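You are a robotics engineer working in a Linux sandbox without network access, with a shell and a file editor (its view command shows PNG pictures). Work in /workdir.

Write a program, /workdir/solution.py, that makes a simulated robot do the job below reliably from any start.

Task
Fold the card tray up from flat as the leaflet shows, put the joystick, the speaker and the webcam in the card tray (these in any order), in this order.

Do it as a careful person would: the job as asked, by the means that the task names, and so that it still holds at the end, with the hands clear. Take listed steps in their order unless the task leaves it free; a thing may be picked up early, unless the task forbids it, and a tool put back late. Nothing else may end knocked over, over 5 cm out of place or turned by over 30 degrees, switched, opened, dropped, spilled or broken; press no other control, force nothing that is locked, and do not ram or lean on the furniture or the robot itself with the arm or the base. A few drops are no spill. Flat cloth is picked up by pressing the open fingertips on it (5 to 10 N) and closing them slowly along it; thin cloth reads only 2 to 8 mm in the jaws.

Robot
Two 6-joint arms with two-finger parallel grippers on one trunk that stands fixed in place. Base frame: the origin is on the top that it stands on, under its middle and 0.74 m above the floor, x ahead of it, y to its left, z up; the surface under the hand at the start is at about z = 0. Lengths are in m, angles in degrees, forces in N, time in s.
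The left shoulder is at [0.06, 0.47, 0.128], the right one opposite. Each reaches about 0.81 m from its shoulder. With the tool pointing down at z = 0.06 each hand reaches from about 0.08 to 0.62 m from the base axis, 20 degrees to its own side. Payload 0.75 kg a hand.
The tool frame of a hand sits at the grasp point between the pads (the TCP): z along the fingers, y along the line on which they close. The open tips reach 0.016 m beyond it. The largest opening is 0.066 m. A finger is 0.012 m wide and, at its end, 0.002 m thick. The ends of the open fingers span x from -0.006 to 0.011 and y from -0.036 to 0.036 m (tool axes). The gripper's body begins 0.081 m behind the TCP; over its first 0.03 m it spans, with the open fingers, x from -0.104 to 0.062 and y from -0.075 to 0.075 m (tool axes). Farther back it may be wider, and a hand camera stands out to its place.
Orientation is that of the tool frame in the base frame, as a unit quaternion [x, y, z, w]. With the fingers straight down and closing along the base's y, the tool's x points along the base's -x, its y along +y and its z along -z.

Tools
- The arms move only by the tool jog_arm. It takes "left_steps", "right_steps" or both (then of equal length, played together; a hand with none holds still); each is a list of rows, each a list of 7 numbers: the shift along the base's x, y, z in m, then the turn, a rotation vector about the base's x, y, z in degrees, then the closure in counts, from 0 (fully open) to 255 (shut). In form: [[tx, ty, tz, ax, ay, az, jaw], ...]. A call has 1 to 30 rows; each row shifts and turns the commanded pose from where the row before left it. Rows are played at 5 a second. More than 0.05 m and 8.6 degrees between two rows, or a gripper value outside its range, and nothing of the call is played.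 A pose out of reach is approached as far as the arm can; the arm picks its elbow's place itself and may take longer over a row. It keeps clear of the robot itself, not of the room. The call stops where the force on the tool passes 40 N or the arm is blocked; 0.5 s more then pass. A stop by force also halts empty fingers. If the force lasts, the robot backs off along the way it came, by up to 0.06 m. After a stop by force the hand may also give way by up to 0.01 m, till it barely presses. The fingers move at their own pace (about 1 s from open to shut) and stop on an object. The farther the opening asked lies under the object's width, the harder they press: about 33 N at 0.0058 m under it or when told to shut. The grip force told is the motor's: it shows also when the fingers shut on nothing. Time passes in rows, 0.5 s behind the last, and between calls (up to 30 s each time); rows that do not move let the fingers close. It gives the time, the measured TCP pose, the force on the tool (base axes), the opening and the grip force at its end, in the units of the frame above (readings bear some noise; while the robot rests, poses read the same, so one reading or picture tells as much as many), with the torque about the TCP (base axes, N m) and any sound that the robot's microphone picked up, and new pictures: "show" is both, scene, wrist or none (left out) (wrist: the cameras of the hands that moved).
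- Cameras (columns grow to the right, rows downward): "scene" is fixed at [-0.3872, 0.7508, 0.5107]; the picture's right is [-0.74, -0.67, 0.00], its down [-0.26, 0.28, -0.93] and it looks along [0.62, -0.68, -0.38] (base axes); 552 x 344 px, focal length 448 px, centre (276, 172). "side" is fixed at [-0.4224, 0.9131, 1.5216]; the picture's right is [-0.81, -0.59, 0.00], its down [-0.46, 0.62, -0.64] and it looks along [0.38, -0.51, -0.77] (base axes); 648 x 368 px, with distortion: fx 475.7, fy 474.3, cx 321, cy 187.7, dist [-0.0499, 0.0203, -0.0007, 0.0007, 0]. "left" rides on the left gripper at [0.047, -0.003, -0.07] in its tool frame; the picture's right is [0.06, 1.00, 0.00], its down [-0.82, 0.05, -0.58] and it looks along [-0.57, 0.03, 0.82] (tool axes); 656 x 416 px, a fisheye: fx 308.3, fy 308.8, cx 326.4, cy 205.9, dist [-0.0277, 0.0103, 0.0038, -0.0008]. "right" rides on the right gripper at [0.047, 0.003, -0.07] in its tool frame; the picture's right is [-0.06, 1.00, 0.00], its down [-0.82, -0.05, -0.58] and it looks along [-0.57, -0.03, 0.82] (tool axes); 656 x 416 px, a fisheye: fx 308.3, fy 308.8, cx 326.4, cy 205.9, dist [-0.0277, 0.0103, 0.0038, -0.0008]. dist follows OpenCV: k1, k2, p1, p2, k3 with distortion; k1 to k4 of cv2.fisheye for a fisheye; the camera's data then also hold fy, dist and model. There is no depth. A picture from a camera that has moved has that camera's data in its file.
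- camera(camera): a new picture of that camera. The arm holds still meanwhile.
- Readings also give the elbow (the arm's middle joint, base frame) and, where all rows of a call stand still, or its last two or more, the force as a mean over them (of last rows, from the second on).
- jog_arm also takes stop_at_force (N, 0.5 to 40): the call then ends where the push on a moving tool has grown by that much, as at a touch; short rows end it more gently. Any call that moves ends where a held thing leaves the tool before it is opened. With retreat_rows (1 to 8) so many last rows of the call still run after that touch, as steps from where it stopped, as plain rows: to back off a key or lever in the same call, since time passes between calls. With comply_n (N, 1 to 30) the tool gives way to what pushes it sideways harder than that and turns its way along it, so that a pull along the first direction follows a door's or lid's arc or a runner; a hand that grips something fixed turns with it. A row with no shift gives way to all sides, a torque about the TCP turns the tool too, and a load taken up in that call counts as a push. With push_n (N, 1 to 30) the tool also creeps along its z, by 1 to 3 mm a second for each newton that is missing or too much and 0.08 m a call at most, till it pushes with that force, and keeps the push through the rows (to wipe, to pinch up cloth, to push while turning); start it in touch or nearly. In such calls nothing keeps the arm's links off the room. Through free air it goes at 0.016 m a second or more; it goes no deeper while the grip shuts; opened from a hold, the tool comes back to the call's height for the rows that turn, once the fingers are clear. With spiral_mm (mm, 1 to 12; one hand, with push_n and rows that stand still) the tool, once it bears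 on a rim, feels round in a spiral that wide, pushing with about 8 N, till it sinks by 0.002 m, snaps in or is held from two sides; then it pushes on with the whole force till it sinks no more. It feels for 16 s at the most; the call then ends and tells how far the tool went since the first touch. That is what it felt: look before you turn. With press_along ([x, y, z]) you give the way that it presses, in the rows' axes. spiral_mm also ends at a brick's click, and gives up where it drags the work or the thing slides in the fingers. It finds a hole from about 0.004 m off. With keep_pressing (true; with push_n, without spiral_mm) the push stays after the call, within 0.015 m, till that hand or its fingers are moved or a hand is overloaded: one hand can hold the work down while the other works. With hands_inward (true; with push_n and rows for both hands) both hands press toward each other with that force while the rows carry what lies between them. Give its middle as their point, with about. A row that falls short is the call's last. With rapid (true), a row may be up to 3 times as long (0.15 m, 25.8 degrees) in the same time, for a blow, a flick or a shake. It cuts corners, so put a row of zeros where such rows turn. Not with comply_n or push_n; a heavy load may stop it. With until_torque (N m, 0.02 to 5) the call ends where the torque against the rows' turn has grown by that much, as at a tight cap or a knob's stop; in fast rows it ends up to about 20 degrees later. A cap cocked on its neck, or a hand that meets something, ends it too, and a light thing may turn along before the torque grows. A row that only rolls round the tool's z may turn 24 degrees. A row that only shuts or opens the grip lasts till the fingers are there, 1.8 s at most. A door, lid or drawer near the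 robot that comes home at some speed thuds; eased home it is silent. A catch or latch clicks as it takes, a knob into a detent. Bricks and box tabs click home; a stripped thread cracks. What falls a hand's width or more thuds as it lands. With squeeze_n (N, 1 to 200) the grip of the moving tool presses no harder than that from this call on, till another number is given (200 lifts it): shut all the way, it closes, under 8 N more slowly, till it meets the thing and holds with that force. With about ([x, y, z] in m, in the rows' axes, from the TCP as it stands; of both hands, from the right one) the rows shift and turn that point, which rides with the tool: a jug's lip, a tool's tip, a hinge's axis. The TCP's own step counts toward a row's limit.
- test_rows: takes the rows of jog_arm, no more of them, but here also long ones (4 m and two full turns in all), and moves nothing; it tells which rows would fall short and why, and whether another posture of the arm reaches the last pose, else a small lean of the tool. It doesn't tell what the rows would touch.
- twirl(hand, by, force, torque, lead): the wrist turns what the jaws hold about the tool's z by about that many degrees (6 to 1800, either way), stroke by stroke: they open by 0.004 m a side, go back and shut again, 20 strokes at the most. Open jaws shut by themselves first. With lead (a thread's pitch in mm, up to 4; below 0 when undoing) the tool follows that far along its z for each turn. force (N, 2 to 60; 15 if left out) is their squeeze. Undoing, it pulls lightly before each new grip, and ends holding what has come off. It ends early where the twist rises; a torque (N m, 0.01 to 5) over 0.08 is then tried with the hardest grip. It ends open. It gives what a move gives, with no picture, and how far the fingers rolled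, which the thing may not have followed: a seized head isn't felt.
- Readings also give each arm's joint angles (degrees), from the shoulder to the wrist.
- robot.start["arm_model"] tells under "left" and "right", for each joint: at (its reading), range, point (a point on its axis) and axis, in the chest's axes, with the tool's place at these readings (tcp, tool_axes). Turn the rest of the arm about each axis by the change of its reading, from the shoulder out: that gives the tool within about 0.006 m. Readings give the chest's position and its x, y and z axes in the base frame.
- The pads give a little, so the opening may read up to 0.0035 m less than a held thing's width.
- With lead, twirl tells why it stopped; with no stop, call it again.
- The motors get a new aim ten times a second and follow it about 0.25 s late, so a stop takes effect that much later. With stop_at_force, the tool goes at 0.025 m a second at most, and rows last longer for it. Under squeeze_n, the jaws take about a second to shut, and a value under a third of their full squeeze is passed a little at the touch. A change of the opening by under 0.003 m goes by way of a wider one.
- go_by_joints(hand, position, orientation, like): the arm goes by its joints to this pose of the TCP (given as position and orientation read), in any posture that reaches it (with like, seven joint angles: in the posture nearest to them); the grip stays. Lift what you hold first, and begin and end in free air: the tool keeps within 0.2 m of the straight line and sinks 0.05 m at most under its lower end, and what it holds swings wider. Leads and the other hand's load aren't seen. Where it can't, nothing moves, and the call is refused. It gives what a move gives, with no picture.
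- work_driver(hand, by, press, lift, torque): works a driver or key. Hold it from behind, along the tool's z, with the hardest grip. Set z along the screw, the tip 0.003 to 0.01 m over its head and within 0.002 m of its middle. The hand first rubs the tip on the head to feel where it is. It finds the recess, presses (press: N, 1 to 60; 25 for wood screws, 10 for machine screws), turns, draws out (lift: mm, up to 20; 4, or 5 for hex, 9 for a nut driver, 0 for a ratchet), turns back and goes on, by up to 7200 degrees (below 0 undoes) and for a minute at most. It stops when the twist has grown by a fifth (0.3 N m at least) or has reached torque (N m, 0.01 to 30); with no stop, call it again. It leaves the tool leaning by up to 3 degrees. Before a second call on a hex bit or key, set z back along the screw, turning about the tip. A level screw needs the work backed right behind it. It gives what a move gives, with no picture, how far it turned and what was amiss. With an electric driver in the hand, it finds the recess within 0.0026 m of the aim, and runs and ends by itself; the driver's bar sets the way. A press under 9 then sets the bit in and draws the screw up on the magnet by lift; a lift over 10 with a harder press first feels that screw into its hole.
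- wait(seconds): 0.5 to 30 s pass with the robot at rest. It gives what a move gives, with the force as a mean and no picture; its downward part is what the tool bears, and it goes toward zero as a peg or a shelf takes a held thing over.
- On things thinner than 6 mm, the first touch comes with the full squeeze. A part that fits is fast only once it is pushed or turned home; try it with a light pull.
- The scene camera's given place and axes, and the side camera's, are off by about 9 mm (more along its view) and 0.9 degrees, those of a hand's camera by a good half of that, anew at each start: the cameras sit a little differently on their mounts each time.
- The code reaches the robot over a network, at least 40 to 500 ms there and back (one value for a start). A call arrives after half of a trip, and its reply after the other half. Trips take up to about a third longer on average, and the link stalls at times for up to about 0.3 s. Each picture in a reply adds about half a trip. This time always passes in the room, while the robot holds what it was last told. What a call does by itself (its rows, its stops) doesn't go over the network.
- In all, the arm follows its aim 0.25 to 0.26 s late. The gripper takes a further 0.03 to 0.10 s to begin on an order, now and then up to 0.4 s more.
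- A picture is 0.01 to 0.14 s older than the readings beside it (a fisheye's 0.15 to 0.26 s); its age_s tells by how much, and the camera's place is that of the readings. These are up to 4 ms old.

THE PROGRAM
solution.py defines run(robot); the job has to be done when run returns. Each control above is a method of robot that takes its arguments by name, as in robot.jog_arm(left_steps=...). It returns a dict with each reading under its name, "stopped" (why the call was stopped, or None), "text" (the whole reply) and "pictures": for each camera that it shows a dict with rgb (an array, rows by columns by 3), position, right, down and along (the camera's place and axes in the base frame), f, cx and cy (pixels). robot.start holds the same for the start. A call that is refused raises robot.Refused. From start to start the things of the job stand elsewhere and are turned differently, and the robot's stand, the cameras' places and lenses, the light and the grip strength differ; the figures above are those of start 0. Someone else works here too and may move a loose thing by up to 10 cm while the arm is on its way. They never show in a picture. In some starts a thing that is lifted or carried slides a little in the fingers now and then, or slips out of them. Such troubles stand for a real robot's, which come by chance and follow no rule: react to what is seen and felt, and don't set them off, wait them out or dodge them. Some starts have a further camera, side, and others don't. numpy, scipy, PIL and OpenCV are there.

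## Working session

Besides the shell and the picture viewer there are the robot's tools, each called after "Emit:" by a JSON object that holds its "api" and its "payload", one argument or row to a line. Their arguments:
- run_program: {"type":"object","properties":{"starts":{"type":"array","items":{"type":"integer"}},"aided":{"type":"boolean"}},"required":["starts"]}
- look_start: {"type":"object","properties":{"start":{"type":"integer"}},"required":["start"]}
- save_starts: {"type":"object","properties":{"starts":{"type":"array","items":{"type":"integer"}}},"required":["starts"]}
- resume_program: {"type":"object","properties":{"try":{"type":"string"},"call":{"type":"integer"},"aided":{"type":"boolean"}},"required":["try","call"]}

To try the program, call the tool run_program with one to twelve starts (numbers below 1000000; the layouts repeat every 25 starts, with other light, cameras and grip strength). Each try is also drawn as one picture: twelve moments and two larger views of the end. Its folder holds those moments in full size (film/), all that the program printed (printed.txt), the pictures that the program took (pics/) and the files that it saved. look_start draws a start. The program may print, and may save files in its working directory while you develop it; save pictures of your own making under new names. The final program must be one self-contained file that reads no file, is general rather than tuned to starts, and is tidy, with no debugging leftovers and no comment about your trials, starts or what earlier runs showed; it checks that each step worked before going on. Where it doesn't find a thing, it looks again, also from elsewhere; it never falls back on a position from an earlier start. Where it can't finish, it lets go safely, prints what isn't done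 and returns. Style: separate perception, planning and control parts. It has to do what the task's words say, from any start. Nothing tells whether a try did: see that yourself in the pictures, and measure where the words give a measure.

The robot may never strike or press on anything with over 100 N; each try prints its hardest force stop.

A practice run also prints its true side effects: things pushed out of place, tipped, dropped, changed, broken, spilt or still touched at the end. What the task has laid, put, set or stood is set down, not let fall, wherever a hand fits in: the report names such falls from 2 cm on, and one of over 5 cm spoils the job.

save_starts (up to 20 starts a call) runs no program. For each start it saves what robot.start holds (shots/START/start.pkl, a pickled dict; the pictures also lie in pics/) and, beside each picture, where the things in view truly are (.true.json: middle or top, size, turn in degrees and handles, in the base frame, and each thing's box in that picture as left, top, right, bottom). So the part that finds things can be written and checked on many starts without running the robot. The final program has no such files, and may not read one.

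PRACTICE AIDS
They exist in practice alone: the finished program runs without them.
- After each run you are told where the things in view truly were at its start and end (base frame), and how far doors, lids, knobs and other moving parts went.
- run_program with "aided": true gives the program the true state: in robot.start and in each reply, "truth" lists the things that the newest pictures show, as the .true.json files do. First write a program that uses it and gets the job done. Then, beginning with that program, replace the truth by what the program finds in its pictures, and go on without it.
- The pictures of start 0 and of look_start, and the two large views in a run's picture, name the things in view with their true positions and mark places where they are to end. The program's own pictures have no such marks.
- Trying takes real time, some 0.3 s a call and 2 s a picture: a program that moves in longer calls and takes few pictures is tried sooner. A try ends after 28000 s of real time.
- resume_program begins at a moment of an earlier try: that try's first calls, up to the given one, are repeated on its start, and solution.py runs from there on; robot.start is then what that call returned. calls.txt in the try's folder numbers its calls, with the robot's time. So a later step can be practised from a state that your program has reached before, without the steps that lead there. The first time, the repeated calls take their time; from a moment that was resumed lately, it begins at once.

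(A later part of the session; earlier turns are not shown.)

```bash
cd /workdir; for s in 12 5; do tail -n +14 runs/017_start$s/log.txt | grep -v look | cut -c1-150|head -60; done
```

```text
fast    set 0.0 w 64.8 top 1.2 w 45.9 -> (182 60 1 y3 t0) f=1.2
regrip  set 1.2 w 64.4 mini 3.9 left 1.2 w 63.3 at0.5: 3.4 top 14.6 w 62.4 -> (181 60 1 y3 t0) 
tilt25  set 0.1 w 63.8 at0.5: 1.4 top 0.8 w 29.4 -> (177 60 1 y3 t0) f=0.8
press   set 0.8 w 64.3 at0.5: 0.1 top 0.0 w 0.2 -> (196 63 1 y5 t0) 
tilt10  set 0.1 w 64.1 at0.5: 2.1 top 0.1 w 43.8 -> (195 63 1 y5 t0) 
fast    set 0.1 w 63.2 top 0.5 w 44.5 -> (194 63 1 y5 t0) 
regrip  set 0.5 w 64.5 mini 2.4 left 1.1 w 61.1 at0.5: 1.1 top 0.4 w 37.4 -> (198 63 1 y4 t0) 
tilt25  set 0.4 w 63.5 at0.5: 2.0 top 0.2 w 21.4 -> (193 63 1 y4 t0) 
press   set 0.2 w 65.1 at0.5: 0.0 top 0.1 w 0.0 -> (206 61 1 y1 t0) 
tilt10  set 0.1 w 65.1 at0.5: 2.3 top 0.3 w 45.9 -> (206 61 1 y1 t0) 
fast    set 0.3 w 65.3 top 0.0 w 50.0 -> (205 61 1 y1 t0) 
regrip  set 0.0 w 63.2 mini 2.1 left 1.1 w 57.6 at0.5: 3.4 top 13.5 w 56.9 -> (206 62 1 y-1 t0) 
tilt25  set 0.1 w 63.7 at0.5: 2.0 top 0.5 w 48.1 -> (205 62 1 y-1 t0) 
press   set 0.5 w 59.8 at0.5: 0.1 top -0.0 w 1.2 -> (213 63 1 y-2 t0) 
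tilt10  set 0.0 w 62.9 at0.5: 1.9 top 0.3 w 42.7 -> (211 63 1 y-2 t0) 
regrip  set 0.3 w 63.0 mini 2.6 left 1.2 w 60.2 at0.5: 3.3 top 27.1 w 58.3 -> (209 63 1 y-2 t0) f=7.7
big     set 7.7 w 59.8 at0.5: 9.0 top 48.1 w 55.6 -> (208 63 1 y-2 t0) f=19.4
big     set 19.4 w 56.6 at0.5: 19.7 top 72.9 w 47.4 -> (208 63 1 y-2 t0) f=34.4
 345.5 down   l e[1.1 3.1 0.2][-0.  0.2 -0.1] F[-1 -1 17] w60.0 g0.0 (208 63 1 y-2 t0) f=34.4
 347.1 close   l e[1. 3.7 0.1][-0. -0.9 -1. ] F[-4 6 16] w44.7 g1.9 (208 63 1 y-2 t0) f=40.5
 348.5 close   l e[-5.4 3.9 1.2][0.4 -0.2 -1.3] F[-3 -1 17] w38.3 g10.3 (210 63 1 y-2 t0) f=41.4
 349.9 close   l e[-11.3  4.2  2. ][0.7 0.5 -1.3] F[-5 0 18] w38.2 g12.7 (211 63 1 y-2 t0) f=37.5
 351.3 close   l e[-13.9  3.  1.9][0.5 1.3 -1. ] F[-6 0 17] w37.2 g14.6 (214 62 1 y-2 t0) f=34.1
 352.7 close   l e[-14.3  2.4  1.2][0.4 1.4 -0.9] F[-5 -1 18] w36.7 g13.1 (218 61 1 y-2 t0) f=31.5
 356.5 released l e[7.5 3.5 0.3][0.1 -0.2 0.3] F[3 -7 5] w50.9 g1.1 (220 61 1 y-2 t0) f=31.7
 366.2 down   l e[-0.5 0.8 0.3][-0.1 -0.3 -0.7] F[0 -3 23] w59.1 g0.0 (217 63 1 y-2 t0) f=31.7
 367.8 close   l e[-0.9 1.3 -0.1][-0.1 -1.2 -1.5] F[-4 7 22] w44.0 g1.3 (217 63 1 y-2 t0) f=39.1
 369.3 close   l e[-7.6 1.5 1.3][0.5 -0.3 -1.9] F[-3 1 24] w39.6 g16.3 (218 63 1 y-2 t0) f=39.5
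 370.7 close   l e[-13.4  1.3  2. ][0.4 0.5 -1.6] F[-6 1 26] w39.5 g15.5 (218 62 1 y-2 t0) f=34.8
 372.3 close   l e[-17.2 -0.2  1.6][0.5 0.9 -1.5] F[-7 1 24] w39.4 g15.5 (220 61 2 y-2 t1) f=30.1
 373.5 close   l e[-20.5 -0.5  0.8][0.7 1.4 -1.4] F[-8 1 25] w39.4 g15.8 (221 60 2 y-2 t1) f=27.0
 374.9 over15  l e[-17.7 -0.9  5. ][0.6 0.2 -2.1] F[-15 17 32] w39.3 g15.7 (222 60 2 y-2 t1) f=41.0
 379.3 released l e[1.4 -1.6 1. ][0. -0.5 -0.7] F[2 -5 9] w51.5 g0.0 (227 58 2 y-2 t1) f=13.1
 387.7 down   l e[1.1 0.9 0.2][0.2 -0.  0.2] F[2 -3 21] w60.1 g0.1 (225 63 1 y-3 t0) f=25.2
 389.8 close   l e[-0.2 1.6 0.3][0.5 -1.3 -1.2] F[-6 8 22] w46.3 g7.2 (225 63 1 y-3 t0) f=38.7
 391.4 close   l e[-6.3 1.8 1.7][0.3 -0.5 -1.5] F[-4 1 24] w40.8 g16.2 (227 62 1 y-3 t0) f=38.6
 392.8 close   l e[-12.1  1.7  2.8][0.7 0.5 -1.4] F[-5 1 27] w40.9 g15.8 (227 62 1 y-3 t0) f=32.4
 394.2 close   l e[0. 0. 0.][0. 0. 0.] F[-3 4 2] w54.0 g0.0 (228 62 1 y-3 t0) f=29.1 stopped in row 3 (left hand): the force on the tool passed its li
 395.6 close   l e[-5.4 -0.4 1. ][-0.5 0.4 -0.6] F[-2 -5 12] w39.3 g13.0 (246 61 1 y-2 t0) f=20.8
 397.2 over15  l e[-3.2 -0.5 6.2][-0.5 -0.7 -1.2] F[-9 11 24] w39.5 g16.0 (246 60 1 y-2 t0) f=34.7
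 399.0 over30  l e[0. 0. 0.][0. 0. 0.] F[2 -2 5] w52.3 g0.2 (247 59 1 y-2 t0) f=34.0 stopped in row 3 (left hand): the force on the tool passed its li
 404.6 released l e[9.1 1.9 -0.1][-0.2 -0.9 0.1] F[4 -7 3] w51.5 g1.1 (256 61 18 y-4 t15) f=14.9
 408.1 end    (253 63 1 y-3 t0) f=20.0
fast    set 0.0 w 64.1 top 11.4 w 63.2 -> (165 62 1 y0 t0) 
regrip  set 0.0 w 63.5 mini 2.7 left 1.1 w 63.4 at0.5: 3.7 top 15.2 w 62.4 -> (165 63 1 y0 t0) 
tilt25  set 0.1 w 63.3 at0.5: 2.3 top 1.6 w 43.9 -> (165 63 1 y0 t0) b=1.6
press   set 1.6 w 63.2 at0.5: 4.6 top 12.3 w 41.8 -> (145 63 1 y2 t0) 
tilt10  set 0.1 w 63.1 at0.5: 3.1 top 0.6 w 47.1 -> (146 63 1 y2 t0) 
fast    set 0.6 w 62.6 top 14.1 w 62.3 -> (146 64 1 y2 t0) 
regrip  set 0.0 w 64.6 mini 2.5 left 0.0 w 64.5 at0.5: 2.5 top 1.2 w 41.9 -> (147 64 1 y2 t0) b=1.2
tilt25  set 1.2 w 62.6 at0.5: 3.0 top 13.5 w 61.5 -> (147 64 1 y3 t0) 
press   set 0.4 w 64.5 at0.5: 0.8 top 8.4 w 40.3 -> (122 68 1 y-1 t0) 
tilt10  set 0.1 w 52.2 at0.5: 0.1 top 0.2 w 0.0 -> (114 69 1 y0 t0) 
fast    set 0.2 w 63.4 top 1.4 w 48.0 -> (115 69 1 y0 t0) b=1.4
regrip  set 1.4 w 62.2 mini 4.0 left 2.1 w 61.9 at0.5: 4.4 top 15.5 w 61.5 -> (116 69 1 y0 t0) 
tilt25  set 0.6 w 62.7 at0.5: 2.8 top 12.9 w 61.6 -> (117 70 1 y0 t0) b=0.9
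press   set 0.9 w 63.2 at0.5: 4.2 top 11.8 w 42.9 -> (100 76 1 y-4 t0) b=0.7
tilt10  set 0.7 w 61.7 at0.5: 3.1 top 1.1 w 39.9 -> (101 77 1 y-4 t0) b=1.1
regrip  set 1.1 w 62.2 mini 3.8 left 2.6 w 62.3 at0.5: 5.2 top 30.5 w 59.8 -> (101 78 1 y-4 t0) b=9.7
big     set 9.7 w 60.1 at0.5: 10.3 top 49.8 w 54.5 -> (101 78 1 y-4 t0) b=21.2
big     set 21.2 w 55.8 at0.5: 21.7 top 72.9 w 46.1 -> (101 78 1 y-4 t0) b=33.8
 279.0 down   l e[0.1 1.6 -0.6][0.2 0. 0.1] F[2 -2 22] w59.7 g0.0 (101 78 1 y-4 t0) b=33.8
 280.4 close   l e[0.2 1.9 -0.4][-0.2 0.7 1.1] F[4 -3 15] w43.1 g0.1 (101 78 1 y-4 t0) b=39.9
 281.6 close   l e[6.1 1.8 0.8][-0.1 -0.  1.2] F[2 4 20] w38.9 g13.7 (100 78 1 y-4 t0) b=40.5
 282.8 close   l e[11.4 1.4 1.6][-0.3 -0.7 1.1] F[5 4 19] w38.9 g13.6 (100 78 1 y-4 t0) b=36.2
 284.5 close   l e[11.3 1.1 1.5][-0.3 -0.7 1.1] F[3 5 18] w38.1 g15.8 (93 79 1 y-4 t0) b=32.0
 285.4 close   l e[12.1 0.9 0.4][-0.2 -0.9 0.6] F[4 3 17] w38.1 g15.4 (89 80 2 y-5 t1) b=29.8
 288.8 released l e[-2.2 1.3 -0.6][0.4 0.1 -0.1] F[-4 6 10] w50.8 g0.1 (86 78 11 y-4 t9) b=9.1
 291.8 end    (86 81 1 y-4 t0) b=22.9
```

```bash
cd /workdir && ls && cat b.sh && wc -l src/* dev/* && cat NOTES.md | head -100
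```

```text
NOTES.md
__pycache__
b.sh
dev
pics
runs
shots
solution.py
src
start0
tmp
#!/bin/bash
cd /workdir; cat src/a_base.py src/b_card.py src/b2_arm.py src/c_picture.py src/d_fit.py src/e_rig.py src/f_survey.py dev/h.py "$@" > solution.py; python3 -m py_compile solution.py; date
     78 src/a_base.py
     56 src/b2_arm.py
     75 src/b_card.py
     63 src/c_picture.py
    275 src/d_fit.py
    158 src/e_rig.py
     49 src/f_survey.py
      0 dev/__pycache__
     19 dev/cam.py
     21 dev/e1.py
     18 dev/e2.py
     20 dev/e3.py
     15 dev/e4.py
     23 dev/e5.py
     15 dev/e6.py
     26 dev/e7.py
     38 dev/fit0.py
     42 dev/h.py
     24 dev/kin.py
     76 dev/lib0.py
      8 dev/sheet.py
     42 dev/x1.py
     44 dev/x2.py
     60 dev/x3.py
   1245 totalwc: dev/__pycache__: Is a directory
```

```bash
cd /workdir && cat src/a_base.py src/b_card.py src/b2_arm.py src/c_picture.py
```

```text
import copy
from dataclasses import dataclass, field

import cv2
import numpy as np
from scipy.optimize import least_squares
from scipy.spatial.transform import Rotation

MM = 0.001
HANDS = ('left', 'right')
SIGN = {'left': 1, 'right': -1}
X, Y, Z = np.eye(3)


class Failure(Exception):
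    """A step of the job could not be done."""


# ---------------------------------------------------------------------------
# Geometry
# ---------------------------------------------------------------------------

def unit(v):
    v = np.asarray(v, float)
    return v / np.linalg.norm(v)


def rotvec_matrix(v):
    return cv2.Rodrigues(np.asarray(v, float))[0]


def matrix_rotvec(R):
    return Rotation.from_matrix(R).as_rotvec()


def turn(axis, degrees):
    return rotvec_matrix(np.asarray(axis, float) * np.radians(degrees))


def pose(R=None, p=(0, 0, 0)):
    T = np.eye(4)
    T[:3, :3] = np.eye(3) if R is None else R
    T[:3, 3] = p
    return T


def inverse(T):
    return pose(T[:3, :3].T, -T[:3, :3].T @ T[:3, 3])


def apply(T, points):
    return np.asarray(points, float) @ T[:3, :3].T + T[:3, 3]


def twist(x):
    """Pose from a shift and a rotation vector."""
    return pose(rotvec_matrix(x[3:]), x[:3])


def untwist(T):
    return np.r_[T[:3, 3], matrix_rotvec(T[:3, :3])]


def planar(x, y, yaw):
    return pose(rotvec_matrix(Z * yaw), (x, y, 0))


def hinge(point, axis, degrees):
    R = turn(axis, degrees)
    return pose(R, point - R @ point)


def tool_axes(along, closing):
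    """Orientation of a tool whose fingers point along one way and close along another."""
    z = unit(along)
    y = unit(closing - z * np.dot(closing, z))
    return np.column_stack([np.cross(y, z), y, z])


# ---------------------------------------------------------------------------
# The card blank. Its frame: origin on the table under the middle of the floor,
# x from the front wall to the back wall, y from the right end to the left end.
# ---------------------------------------------------------------------------

THICKNESS = 1.5 * MM
HALF_WIDTH = 66.0 * MM      # creases of the long walls
HALF_LENGTH = 95.8 * MM     # creases of the end walls
EAR_CREASE = 93.4 * MM
WALL_HEIGHT = 47.2 * MM
FLAP_EDGE = 193.4 * MM

CREASES = ('front', 'back', 'left front', 'left back', 'right front', 'right back',
           'left outer', 'left top', 'left inner', 'right outer', 'right top', 'right inner')
CREASE = {name: i for i, name in enumerate(CREASES)}


class Panel:
    """A stiff part of the blank: its outline when flat (mm) and the crease it turns about."""

    def __init__(self, name, outline, parent=None, point=(0, 0), axis=X):
        self.name, self.parent, self.axis = name, parent, np.asarray(axis, float)
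        self.point = np.array([point[0] * MM, point[1] * MM, THICKNESS / 2])
        corners = np.array(outline, float) * MM
        if cv2.contourArea(np.float32(outline), True) < 0:
            corners = corners[::-1]
        rim, marks, normals = [], [], []
        for a, b in zip(corners, np.roll(corners, -1, axis=0)):
            length = np.linalg.norm(b - a)
            n = max(1, round(length / (5 * MM)))
            rim += [a + (b - a) * k / n for k in range(n)]
            if length > 10 * MM:
                marks += [a + (b - a) * (k + 0.5) / n for k in range(n)]
                normals += [np.array([b[1] - a[1], a[0] - b[0]]) / length] * n
        self.rim, self.marks = (np.c_[v, np.full(len(v), THICKNESS / 2)] for v in (rim, marks))
        self.normals = np.c_[normals, np.zeros(len(normals))]


def blank_panels():
    def strip(sy, near, far, near_half, far_half):
        return [(-near_half, sy * near), (near_half, sy * near), (far_half, sy * far), (-far_half, sy * far)]

    panels = [Panel('floor', strip(1, -95.8, 95.8, 66, 66))]
    ear = [(68.7, 93.4), (111.7, 93.4), (109.3, 130), (96, 155), (72, 155), (68.7, 151.5)]
    for wall, sx in (('front', -1), ('back', 1)):
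        outline = [(sx * 66, -93.4), (sx * 113.2, -93.4), (sx * 113.2, 93.4), (sx * 66, 93.4)]
        panels.append(Panel(wall, outline, 'floor', (sx * 66, 0), -sx * Y))
        for end, sy in SIGN.items():
            outline = [(sx * x, sy * y) for x, y in ear]
            panels.append(Panel(f'{end} {wall}', outline, wall, (0, sy * 93.4), sy * X))
    for end, sy in SIGN.items():
        parent = 'floor'
        for part, near, far, halves in (('outer', 95.8, 142.7, (66.7, 66.7)),
                                        ('top', 142.7, 147.4, (64, 63.8)),
                                        ('inner', 147.4, 193.4, (63.8, 61))):
            name = f'{end} {part}'
            panels.append(Panel(name, strip(sy, near, far, *halves), parent, (0, sy * near), sy * X))
            parent = name
    return panels


PANELS = blank_panels()
CARRIED = {panel.name: [index] for index, panel in enumerate(PANELS)}
for _panel in PANELS[:0:-1]:
    CARRIED[_panel.parent] += CARRIED[_panel.name]


def panel_poses(angles):
    """Where each panel is, in the card's frame, with the creases bent by these angles."""
    poses = {'floor': np.eye(4)}
    for panel in PANELS[1:]:
        poses[panel.name] = poses[panel.parent] @ hinge(panel.point, panel.axis, angles[CREASE[panel.name]])
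    return poses


# ---------------------------------------------------------------------------
# The arms: waist, shoulder, elbow, forearm roll, wrist pitch, wrist roll
# ---------------------------------------------------------------------------

UPPER_ARM = np.array([0.06, 0, 0.3])
FOREARM = 0.3
WRIST_TO_TCP = 0.2
JOINT_RANGE = np.radians([[-175, -104, 2, -175, -105, -175], [175, 70, 178, 175, 126, 175]])
FULL_OPENING = 0.066
TIP = np.array([3.5 * MM, 0, 15.6 * MM])    # middle of the end of the shut fingers, in the tool frame
TIP_HALF_WIDTH = 5 * MM


def forward(shoulder, q):
    """Tool pose and Jacobian at these joint angles."""
    waist = rotvec_matrix(Z * q[0])
    upper = waist @ rotvec_matrix(Y * q[1])
    fore = upper @ rotvec_matrix(Y * (q[2] - np.pi / 2))
    rolled = fore @ rotvec_matrix(X * q[3])
    pitched = rolled @ rotvec_matrix(Y * q[4])
    flange = pitched @ rotvec_matrix(X * q[5])
    elbow = shoulder + upper @ UPPER_ARM
    wrist = elbow + fore[:, 0] * FOREARM
    tcp = wrist + flange[:, 0] * WRIST_TO_TCP
    axes = np.array([Z, waist[:, 1], waist[:, 1], fore[:, 0], rolled[:, 1], flange[:, 0]])
    levers = tcp - np.array([shoulder, shoulder, elbow, wrist, wrist, wrist])
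    R = np.column_stack([-flange[:, 2], flange[:, 1], flange[:, 0]])
    return pose(R, tcp), np.hstack([np.cross(axes, levers), axes]).T


def pose_error(goal, T):
    return np.r_[goal[:3, 3] - T[:3, 3], matrix_rotvec(goal[:3, :3] @ T[:3, :3].T)]


def solve_joints(shoulder, goal, q):
    """The joint angles near q that put the tool at the goal."""
    for _ in range(40):
        T, J = forward(shoulder, q)
        error = pose_error(goal, T)
        if np.abs(error).max() < 1e-5:
            return q
        step = np.linalg.solve(J.T @ J + 1e-6 * np.eye(6), J.T @ error)
        q = q + step * min(1, 0.4 / np.abs(step).max())
    raise Failure('a pose is out of reach')


def fingertip(side=0, opening=0.0):
    """The end of one finger's inner face (side +1 or -1 along the tool's y), in the tool frame."""
    return TIP + Y * side * opening / 2


def tool_at(point, R, tip=TIP):
    """The tool pose that puts a point of the tool at a place."""
    return pose(R, np.asarray(point, float) - R @ tip)


# ---------------------------------------------------------------------------
# Perception: pictures
# ---------------------------------------------------------------------------

class Picture:
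    """A picture with its lens. Camera axes: x to the right, y down, z along the view."""

    def __init__(self, data):
        self.rgb = cv2.GaussianBlur(np.asarray(data['rgb'], np.float32), (0, 0), 0.7)
        self.height, self.width = self.rgb.shape[:2]
        self.focal = np.array([data['f'], data.get('fy', data['f'])], float)
        self.centre = np.array([data['cx'], data['cy']], float)
        self.dist = np.array(data.get('dist', np.zeros(5)), float)
        self.fisheye = data.get('model') == 'fisheye'
        u, _, vt = np.linalg.svd(np.column_stack([data['right'], data['down'], data['along']]))
        self.told_pose = pose(u @ vt, data['position'])
        red, green, blue = np.moveaxis(self.rgb, -1, 0)
        self.brightness = self.rgb.max(axis=-1)
        self.yellowness = 1 - (2 * blue + 8) / (red + green + 8)
        self.yellowness[green < 0.55 * red] = 0

    def project(self, points):
        x, y, z = np.moveaxis(np.asarray(points, float), -1, 0)
        k = self.dist
        if self.fisheye:
            r = np.hypot(x, y) + 1e-12
            t = np.minimum(np.arctan2(r, z), 1.7)
            t2 = t * t
            scale = t * (1 + t2 * (k[0] + t2 * (k[1] + t2 * (k[2] + t2 * k[3])))) / r
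            x, y = x * scale, y * scale
        else:
            x, y = x / np.maximum(z, 1e-3), y / np.maximum(z, 1e-3)
            r2 = np.minimum(x * x + y * y, 2.0)
            scale = 1 + r2 * (k[0] + r2 * (k[1] + r2 * k[4]))
            x, y = (x * scale + 2 * k[2] * x * y + k[3] * (r2 + 2 * x * x),
                    y * scale + k[2] * (r2 + 2 * y * y) + 2 * k[3] * x * y)
        return np.stack([x, y], axis=-1) * self.focal + self.centre

    def rays(self, pixels):
        """Unit directions through pixels of a fisheye."""
        xy = (np.asarray(pixels, float) - self.centre) / self.focal
        bent = np.linalg.norm(xy, axis=-1, keepdims=True) + 1e-12
        t, k = bent, self.dist
        for _ in range(8):
            t2 = t * t
            t = bent / (1 + t2 * (k[0] + t2 * (k[1] + t2 * (k[2] + t2 * k[3]))))
        return np.concatenate([xy / bent * np.sin(t), np.cos(t)], axis=-1)

    def shows(self, pixels, margin=3):
        u, v = np.moveaxis(pixels, -1, 0)
        inside = (u > margin) & (v > margin) & (u < self.width - 1 - margin) & (v < self.height - 1 - margin)
        if self.fisheye:
            inside &= np.linalg.norm(pixels - self.centre, axis=-1) < 0.49 * self.width - margin
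        return inside

    @staticmethod
    def sample(image, pixels):
        pixels = np.float32(pixels)
        grid = pixels if pixels.ndim == 3 else pixels[:, None]
        values = cv2.remap(image, grid[..., 0], grid[..., 1], cv2.INTER_LINEAR, borderMode=cv2.BORDER_REPLICATE)
        return values if pixels.ndim == 3 else values[:, 0]
```

```bash
cd /workdir && cat src/e_rig.py src/f_survey.py dev/h.py dev/x3.py
```

```text
# ---------------------------------------------------------------------------
# Control: moving soft arms to true poses
# ---------------------------------------------------------------------------

JOINT_FRICTION = np.radians([0.33, 0.38, 0.42, 0.15, 0.12, 0.25])    # lag behind the command
JOINT_SAG = np.radians([0, -0.8, -0.13, 0, -0.35, 0])
JOINT_STIFFNESS = np.array([115, 290, 250, 30, 50, 15.0])            # N m per radian
ROW_TIME = 0.2


@dataclass
class Step:
    """A stretch of a hand's way. What is left out stays as it was, save the push."""
    pose: np.ndarray = None
    opening: float = None
    push: np.ndarray = None
    speed: float = 0.18
    rows: int = 1


class Arm:
    def __init__(self, hand, start):
        self.hand = hand
        self.shoulder = np.array(start['arm_model'][hand]['point'][1]) + start['chest position']
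        self.offsets = np.zeros(6)
        self.read(start)
        self.told_mount = inverse(self.read_pose) @ Picture(start['pictures'][hand]).told_pose
        self.mount = self.told_mount
        self.command = self.read_pose
        self.aim = self.tool
        self.opening = FULL_OPENING
        self.push = np.zeros(3)
        self.heading = np.zeros(6)
        self.sag = JOINT_SAG.copy()

    def read(self, reply):
        hand = self.hand
        self.read_pose = pose(Rotation.from_quat(reply[f'{hand}_orientation']).as_matrix(), reply[f'{hand}_position'])
        q = np.radians(reply[f'{hand}_joint angles'])[[0, 1, 3, 4, 5, 6]]
        q[[0, 3, 5]] *= -SIGN[hand]
        try:
            self.joints = solve_joints(self.shoulder, self.read_pose, q)
        except Failure:
            self.joints = q
        self.width = reply[f'{hand}_grip_width']
        self.grip = reply[f'{hand}_grasp_force']
        self.force = np.array(reply[f'{hand}_ft_force'])

    @property
    def tool(self):
        return forward(self.shoulder, self.joints + self.offsets)[0]

    def learn_sag(self):
        """In free air, what the joints lag beyond their friction is sag."""
        lag = solve_joints(self.shoulder, self.command, self.joints) - self.joints
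        self.sag = lag - JOINT_FRICTION * self.heading

    def rows_for(self, steps):
        """Rows that lead through the steps, each ahead of its aim by the joints' sag, friction and load."""
        rows = []
        q = solve_joints(self.shoulder, self.aim, self.joints + self.offsets)
        for step in steps:
            start, goal = self.aim, self.aim if step.pose is None else step.pose
            push = np.zeros(3) if step.push is None else step.push
            self.opening = self.opening if step.opening is None else step.opening
            way = pose_error(goal, start)
            pace = min(1.0, step.speed / 0.12)
            count = max(step.rows, int(np.ceil(np.linalg.norm(way[:3]) / (step.speed * ROW_TIME) - 1e-6)),
                        int(np.ceil(np.degrees(np.linalg.norm(way[3:])) / (2 + 4.5 * pace) - 1e-6)))
            for share in np.arange(1, count + 1) / count:
                aim = pose(rotvec_matrix(way[3:] * share) @ start[:3, :3], start[:3, 3] + way[:3] * share)
                q, before = solve_joints(self.shoulder, aim, q), q
                self.heading = np.clip(self.heading + (q - before) / np.radians(0.03), -1, 1)
                force = self.push + (push - self.push) * share
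                torques = forward(self.shoulder, q)[1].T @ np.r_[force, np.cross(aim[:3, :3] @ TIP, force)]
                lead = self.sag + JOINT_FRICTION * self.heading + torques / JOINT_STIFFNESS
                rows += self.rows_to(forward(self.shoulder, q - self.offsets + lead)[0])
            self.aim, self.push = goal, push
        return rows

    def rows_to(self, command):
        way = pose_error(command, self.command)
        way[3:] = np.degrees(way[3:])
        count = int(max(np.linalg.norm(way[:3]) / 0.049, np.linalg.norm(way[3:]) / 8.5)) + 1
        self.command = command
        return [(way / count).tolist() + [self.closure]] * count

    @property
    def closure(self):
        return int(round(255 * (1 - self.opening / FULL_OPENING)))


class Rig:
    """The robot, moved by true tool poses."""

    def __init__(self, robot):
        self.robot = robot
        self.arms = {hand: Arm(hand, robot.start) for hand in HANDS}
        self.reply = robot.start
        self.sounds = []

    def take(self, reply):
        self.reply = reply
        for arm in self.arms.values():
            arm.read(reply)
        return reply

    def anchor(self, hand, goal):
        """Goes by the joints, which leaves the commanded pose known."""
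        arm = self.arms[hand]
        before = arm.joints
        self.take(self.robot.go_by_joints(hand=hand, position=goal[:3, 3].tolist(),
                                          orientation=Rotation.from_matrix(goal[:3, :3]).as_quat().tolist()))
        arm.command, arm.aim, arm.heading = goal, arm.tool, np.sign(arm.joints - before)

    def move(self, ways, squeeze=None, rest=0, show=False):
        """Plays each hand's steps, together. Returns whether they ran to their end."""
        rows = {hand: self.arms[hand].rows_for(steps) for hand, steps in ways.items()}
        count = max(map(len, rows.values())) + rest
        for hand, own in rows.items():
            own += [[0] * 6 + [self.arms[hand].closure]] * (count - len(own))
        for first in range(0, count, 30):
            call = {f'{hand}_steps': own[first:first + 30] for hand, own in rows.items()}
            if squeeze:
                call['squeeze_n'] = squeeze
            if show and first + 30 >= count:
                call['show'] = 'wrist'
            reply = self.take(self.robot.jog_arm(**call))
            if reply['stopped'] or 'out of reach' in reply['text']:
                for hand in rows:
                    arm = self.arms[hand]
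                    arm.command, arm.aim, arm.push = arm.read_pose, arm.tool, np.zeros(3)
                return False
        return True

    def settle(self, hands, tolerance=0.8 * MM, tries=3):
        """Corrects free hands until they stand at their aims."""
        for _ in range(tries):
            ways = {}
            for hand in hands:
                arm = self.arms[hand]
                arm.learn_sag()
                error = pose_error(arm.aim, arm.tool)
                if np.linalg.norm(error[:3]) > tolerance or np.linalg.norm(error[3:]) > tolerance / 0.1:
                    ways[hand] = [Step(arm.aim)]
                    arm.aim = arm.tool
            if not ways:
                return
            self.move(ways, rest=1)

    def view(self, hand, fresh=False):
        """The picture that came with the last move, or a new one."""
        if fresh or hand not in self.reply.get('pictures', {}):
            self.take(self.robot.camera(camera=hand))
        arm = self.arms[hand]
        return View(Picture(self.reply['pictures'][hand]), arm.tool @ arm.mount, hand, arm.joints, arm.width)


# ---------------------------------------------------------------------------
# Planning
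# ---------------------------------------------------------------------------

def hand_axes(hand, tilt=0.0, lean=0.0, yaw=0.0):
    """Fingers down and closing along x; tilted to point away from the arm, leant about y, turned about z."""
    s = SIGN[hand]
    return turn(Z, s * yaw) @ turn(X, -s * tilt) @ turn(Y, lean) @ tool_axes(-Z, s * X)


def rest_pose(hand):
    return pose(hand_axes(hand), (0.16, SIGN[hand] * 0.24, 0.2))


def survey_poses(hand, centre):
    """Poses from which a hand's camera sees the flat card in many ways."""
    stations = [((0, 0.17, 0.11), 28, 0, 30), ((-0.02, 0.15, 0.09), 0, 20, -25),
                ((0.02, 0.13, 0.08), 32, -14, -20), ((0, 0.15, 0.12), 0, -12, 20)]
    return [pose(hand_axes(hand, *angles), (centre[0] + x, centre[1] + SIGN[hand] * y, z))
            for (x, y, z), *angles in stations]


def survey(rig):
    for hand, arm in rig.arms.items():
        arm.aim = arm.tool
    rig.move({hand: [Step(rest_pose(hand))] for hand in HANDS})
    for hand in HANDS:
        rig.anchor(hand, rest_pose(hand))
    rig.move({hand: [Step(pose(hand_axes(hand), (0.16, SIGN[hand] * 0.19, 0.18)))] for hand in HANDS}, rest=3, show=True)
    views = [rig.view(hand) for hand in HANDS]
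    card = search_card(views[0], Card(np.array([0.18, 0.03, 0.0])), 0.16, 45)
    for poses in zip(*(survey_poses(hand, card.place) for hand in HANDS)):
        rig.move({hand: [Step(T)] for hand, T in zip(HANDS, poses)}, rest=3, show=True)
        views += [rig.view(hand) for hand in HANDS]
    sightings = []
    for view in views:
        fit = fit_card([view], card, np.full(15, 1e-6), np.r_[[0.02] * 3, [0.08] * 3], (45, 30, 16, 8, 4, 3))
        print(view.hand, fit.matched, fit.expected)
        if fit.matched > 50:
            sightings.append((view, fit.matches[0]))
    models, place, misfit = calibrate(rig.arms, sightings, card.place)
    for hand, arm in rig.arms.items():
        arm.offsets, arm.mount = models[hand]
        arm.aim = arm.tool
        print(hand, np.degrees(arm.offsets), untwist(inverse(arm.told_mount) @ arm.mount) * 1e3)
    print(place * [1e3, 1e3, 57.3], misfit)
    return Card(place)


import os,pickle,builtins,time,traceback
np.set_printoptions(precision=1,suppress=True,linewidth=200)
START=int(os.getcwd().split('start')[-1]) if 'start' in os.getcwd() else 0
def print(*a):
    with open('log.txt','a') as f: builtins.print(*a,file=f)
TRUTH={}; FRESH=set(); NPIC=[0]
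SHORT={c:''.join(w[0] for w in c.split()) for c in CREASES}
def _note(rep):
    t=rep.get('truth')
    if t:
        if isinstance(t,dict): t=t.get('things',t)
        FRESH.clear()
        for x in t: TRUTH[x['name']]=x; FRESH.add(x['name'])
def tname(c):
    return 'card tray '+(c+' wall' if c in('front','back') or c.endswith(('outer','inner')) else c.replace('top','wall top') if c.endswith('top') else c+' ear')
def tangle(c): return TRUTH.get(tname(c),{}).get('now',0.0)
def tstate():
    c=TRUTH.get('card tray')
    if not c: return ''
    return '(%.0f %.0f %.0f y%.0f t%.0f) '%(*(np.array(c['centre'])*1e3),c['yaw']+90,c['tilt'])+' '.join('%s%s%.1f'%(SHORT[k],'=' if tname(k) in FRESH else '~',tangle(k)) for k in CREASES if abs(tangle(k))>0.6)
_take=Rig.take
def take(s,rep): _note(rep); return _take(s,rep)
Rig.take=take
_view=Rig.view
def view(s,hand,fresh=False):
    v=_view(s,hand,fresh); NPIC[0]+=1
    pickle.dump(dict(pic=s.reply['pictures'][hand],camera=v.camera,hand=hand,joints=v.joints,opening=v.opening,truth=copy.deepcopy(TRUTH),fresh=set(FRESH),time=s.reply['time'],mount=s.arms[hand].mount,offsets=s.arms[hand].offsets),open('v%03d.pkl'%NPIC[0],'wb'))
    return v
Rig.view=view
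def say(rig,tag,*hands):
    o='%6.1f %-9s'%(rig.reply['time'],tag)
    for h in hands:
        a=rig.arms[h]; e=pose_error(a.tool,a.aim); o+=' %s e%s%s F%s w%.1f g%.1f'%(h[0],(e[:3]*1e3).round(1),np.degrees(e[3:]).round(1),a.force.round().astype(int),a.width*1e3,a.grip)
    extra=[x for x in rig.reply['text'].split('\n') if not x.startswith(('left_','right_','time','chest','truth','left joints','right joints','stops so')) and 'picture' not in x]
    print(o.replace('[ ','[').replace('  ',' '),tstate(),*[x[:160] for x in extra])
def guarded(f):
    def run(robot):
        _note(robot.start)
        try: f(robot)
        except Exception: print(traceback.format_exc()[-900:])
    return run
def look(rig,hand,card,free=()):
    v=rig.view(hand); sp=np.r_[0.02,0.02,0.1,np.full(12,1e-3)]
    card=card.bent({c:tangle(c) for c in CREASES})
    f=fit_card([v],card,sp,np.r_[[.001]*3,[.005]*3],(25,16,8,4,3)); return f.card
@guarded
def run(robot):
    rig=Rig(robot); card=survey(rig)
    sq,wall,push={12:(8,'front',20),5:(8,'back',20)}[START]
    h='left'; arm=rig.arms[h]; sx=-1 if wall=='front' else 1; tilt=0; yaw=0
    rig.move({'right':[Step(pose(hand_axes('right'),(0.16,-0.3,0.2)))]})
    def P(d,roll,w,z=0.0):
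        F=card.frame; u=F[:3,0]*sx; R=turn(np.cross(u,Z),roll)@F[:3,:3]@turn(Z,yaw)@hand_axes(h,tilt)
        return tool_at(apply(F,[sx*(HALF_WIDTH-d),0.03,THICKNESS+z]),R,fingertip(-sx,w)+X*TIP_HALF_WIDTH*np.sign(tilt))
    def span(d,roll):
        th=np.radians(roll)+np.arcsin(d/WALL_HEIGHT*np.sin(np.radians(roll)))
        return np.hypot(d+WALL_HEIGHT*np.cos(th),WALL_HEIGHT*np.sin(th))
    down=-Z*push
    def go(*st,**k): return rig.move({h:list(st)},**k)
    def attempt(kind,top):
        th=tangle(wall); d=0.0165 if th<2 else 0.014; r0=-1.5 if th<2 else 0
        go(Step(P(d,r0,.066,0.05),0.066),squeeze=200,rest=2,show=True); nonlocal card; card=look(rig,h,card)
        go(Step(P(d,r0,.066,0.008),speed=0.06),rest=1); rig.settle([h],1.2*MM,2)
        go(Step(P(d,r0,.066),speed=0.03),Step(push=down,rows=2))
        w0=d+WALL_HEIGHT*np.cos(np.radians(th))
        go(Step(P(d,r0,w0),0.0,push=down,rows=3),squeeze=sq); o='%-7s set %.1f w %.1f'%(kind,th,arm.width*1e3)
        if kind=='regrip':
            go(Step(P(d,0.5,w0),push=down,rows=3)); o+=' mini %.1f'%tangle(wall)
            go(Step(opening=0.066,push=down,rows=2),Step(P(d,r0,w0),push=down),squeeze=200); o+=' left %.1f'%tangle(wall)
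            go(Step(opening=0.0,push=down,rows=2),squeeze=sq); o+=' w %.1f'%(arm.width*1e3)
        if kind=='press': go(Step(P(d,0,w0),push=down,rows=2),Step(P(d,-4,w0),push=down*1.3,rows=3))
        if kind!='fast': go(Step(P(d,0.5,w0),push=down,rows=3)); o+=' at0.5: %.1f'%tangle(wall)
        dw=WALL_HEIGHT+d-w0
        go(*[Step(P(d,a,span(d,a)-dw),push=down) for a in np.linspace(0,top,int(np.ceil(top/(5 if kind=='fast' else 2.5)))+1)[1:]]); a=top
        o+=' top %.1f w %.1f'%(tangle(wall),arm.width*1e3)
        w=min(0.066,arm.width+0.008)
        go(Step(P(d,a,w,0.001),w,rows=2),Step(P(d,a,w,0.003),rows=2),Step(P(d+0.004,a*.5,w,0.05),speed=0.08),squeeze=200)
        print(o,'->',tstate())
    for rep in range(3):
        for kind in ('fast','regrip','tilt25','press','tilt10'):
            tilt=int(kind[4:]) if kind.startswith('tilt') else 0
            attempt(kind,9)
    tilt=0
    for k in range(7):
        if tangle(wall)>26: break
        attempt('regrip' if tangle(wall)<2 else 'big',20 if tangle(wall)<2 else 32 if tangle(wall)<12 else 42)
    for over in (0,15,30,45):
        if tangle(wall)<24: break
        d=0.004; th=tangle(wall)
        go(Step(P(d,0,.06,0.065),0.06),squeeze=200,rest=2,show=True); card=look(rig,h,card)
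        go(Step(P(d,0,.06,0.012),speed=0.06),rest=1); rig.settle([h],1.2*MM,2)
        go(Step(P(d,0,.06),speed=0.03),Step(push=down,rows=2)); say(rig,'down',h)
        r=max(0,55-th)*.8
        for ws in ((56,52,48,44),(40,36,32),(28,24,20),(16,12,8),(4,0)):
            go(*[Step(P(d,r*(60-w)/20*(w>=40)+r*(w<40)*w/40,w*MM),w*MM,push=down) for w in ws],squeeze=15); say(rig,'close',h)
        for a in range(15,over+1,15):
            go(*[Step(P(d,b,0.002),push=down) for b in (a-10,a-5,a)]); say(rig,'over%d'%a,h)
        go(*[Step(P(d,b,0.002),push=down) for b in range(over,-1,-5)]); 
        go(*[Step(P(d,0,w*MM),w*MM,push=down*.5) for w in range(6,56,5)],squeeze=200); say(rig,'released',h)
        go(Step(P(d+.003,0,.055,0.07),speed=0.08))
    go(Step(P(0.05,0,.05,0.12),0.066),squeeze=200,rest=2,show=True); card=look(rig,h,card); say(rig,'end')
```

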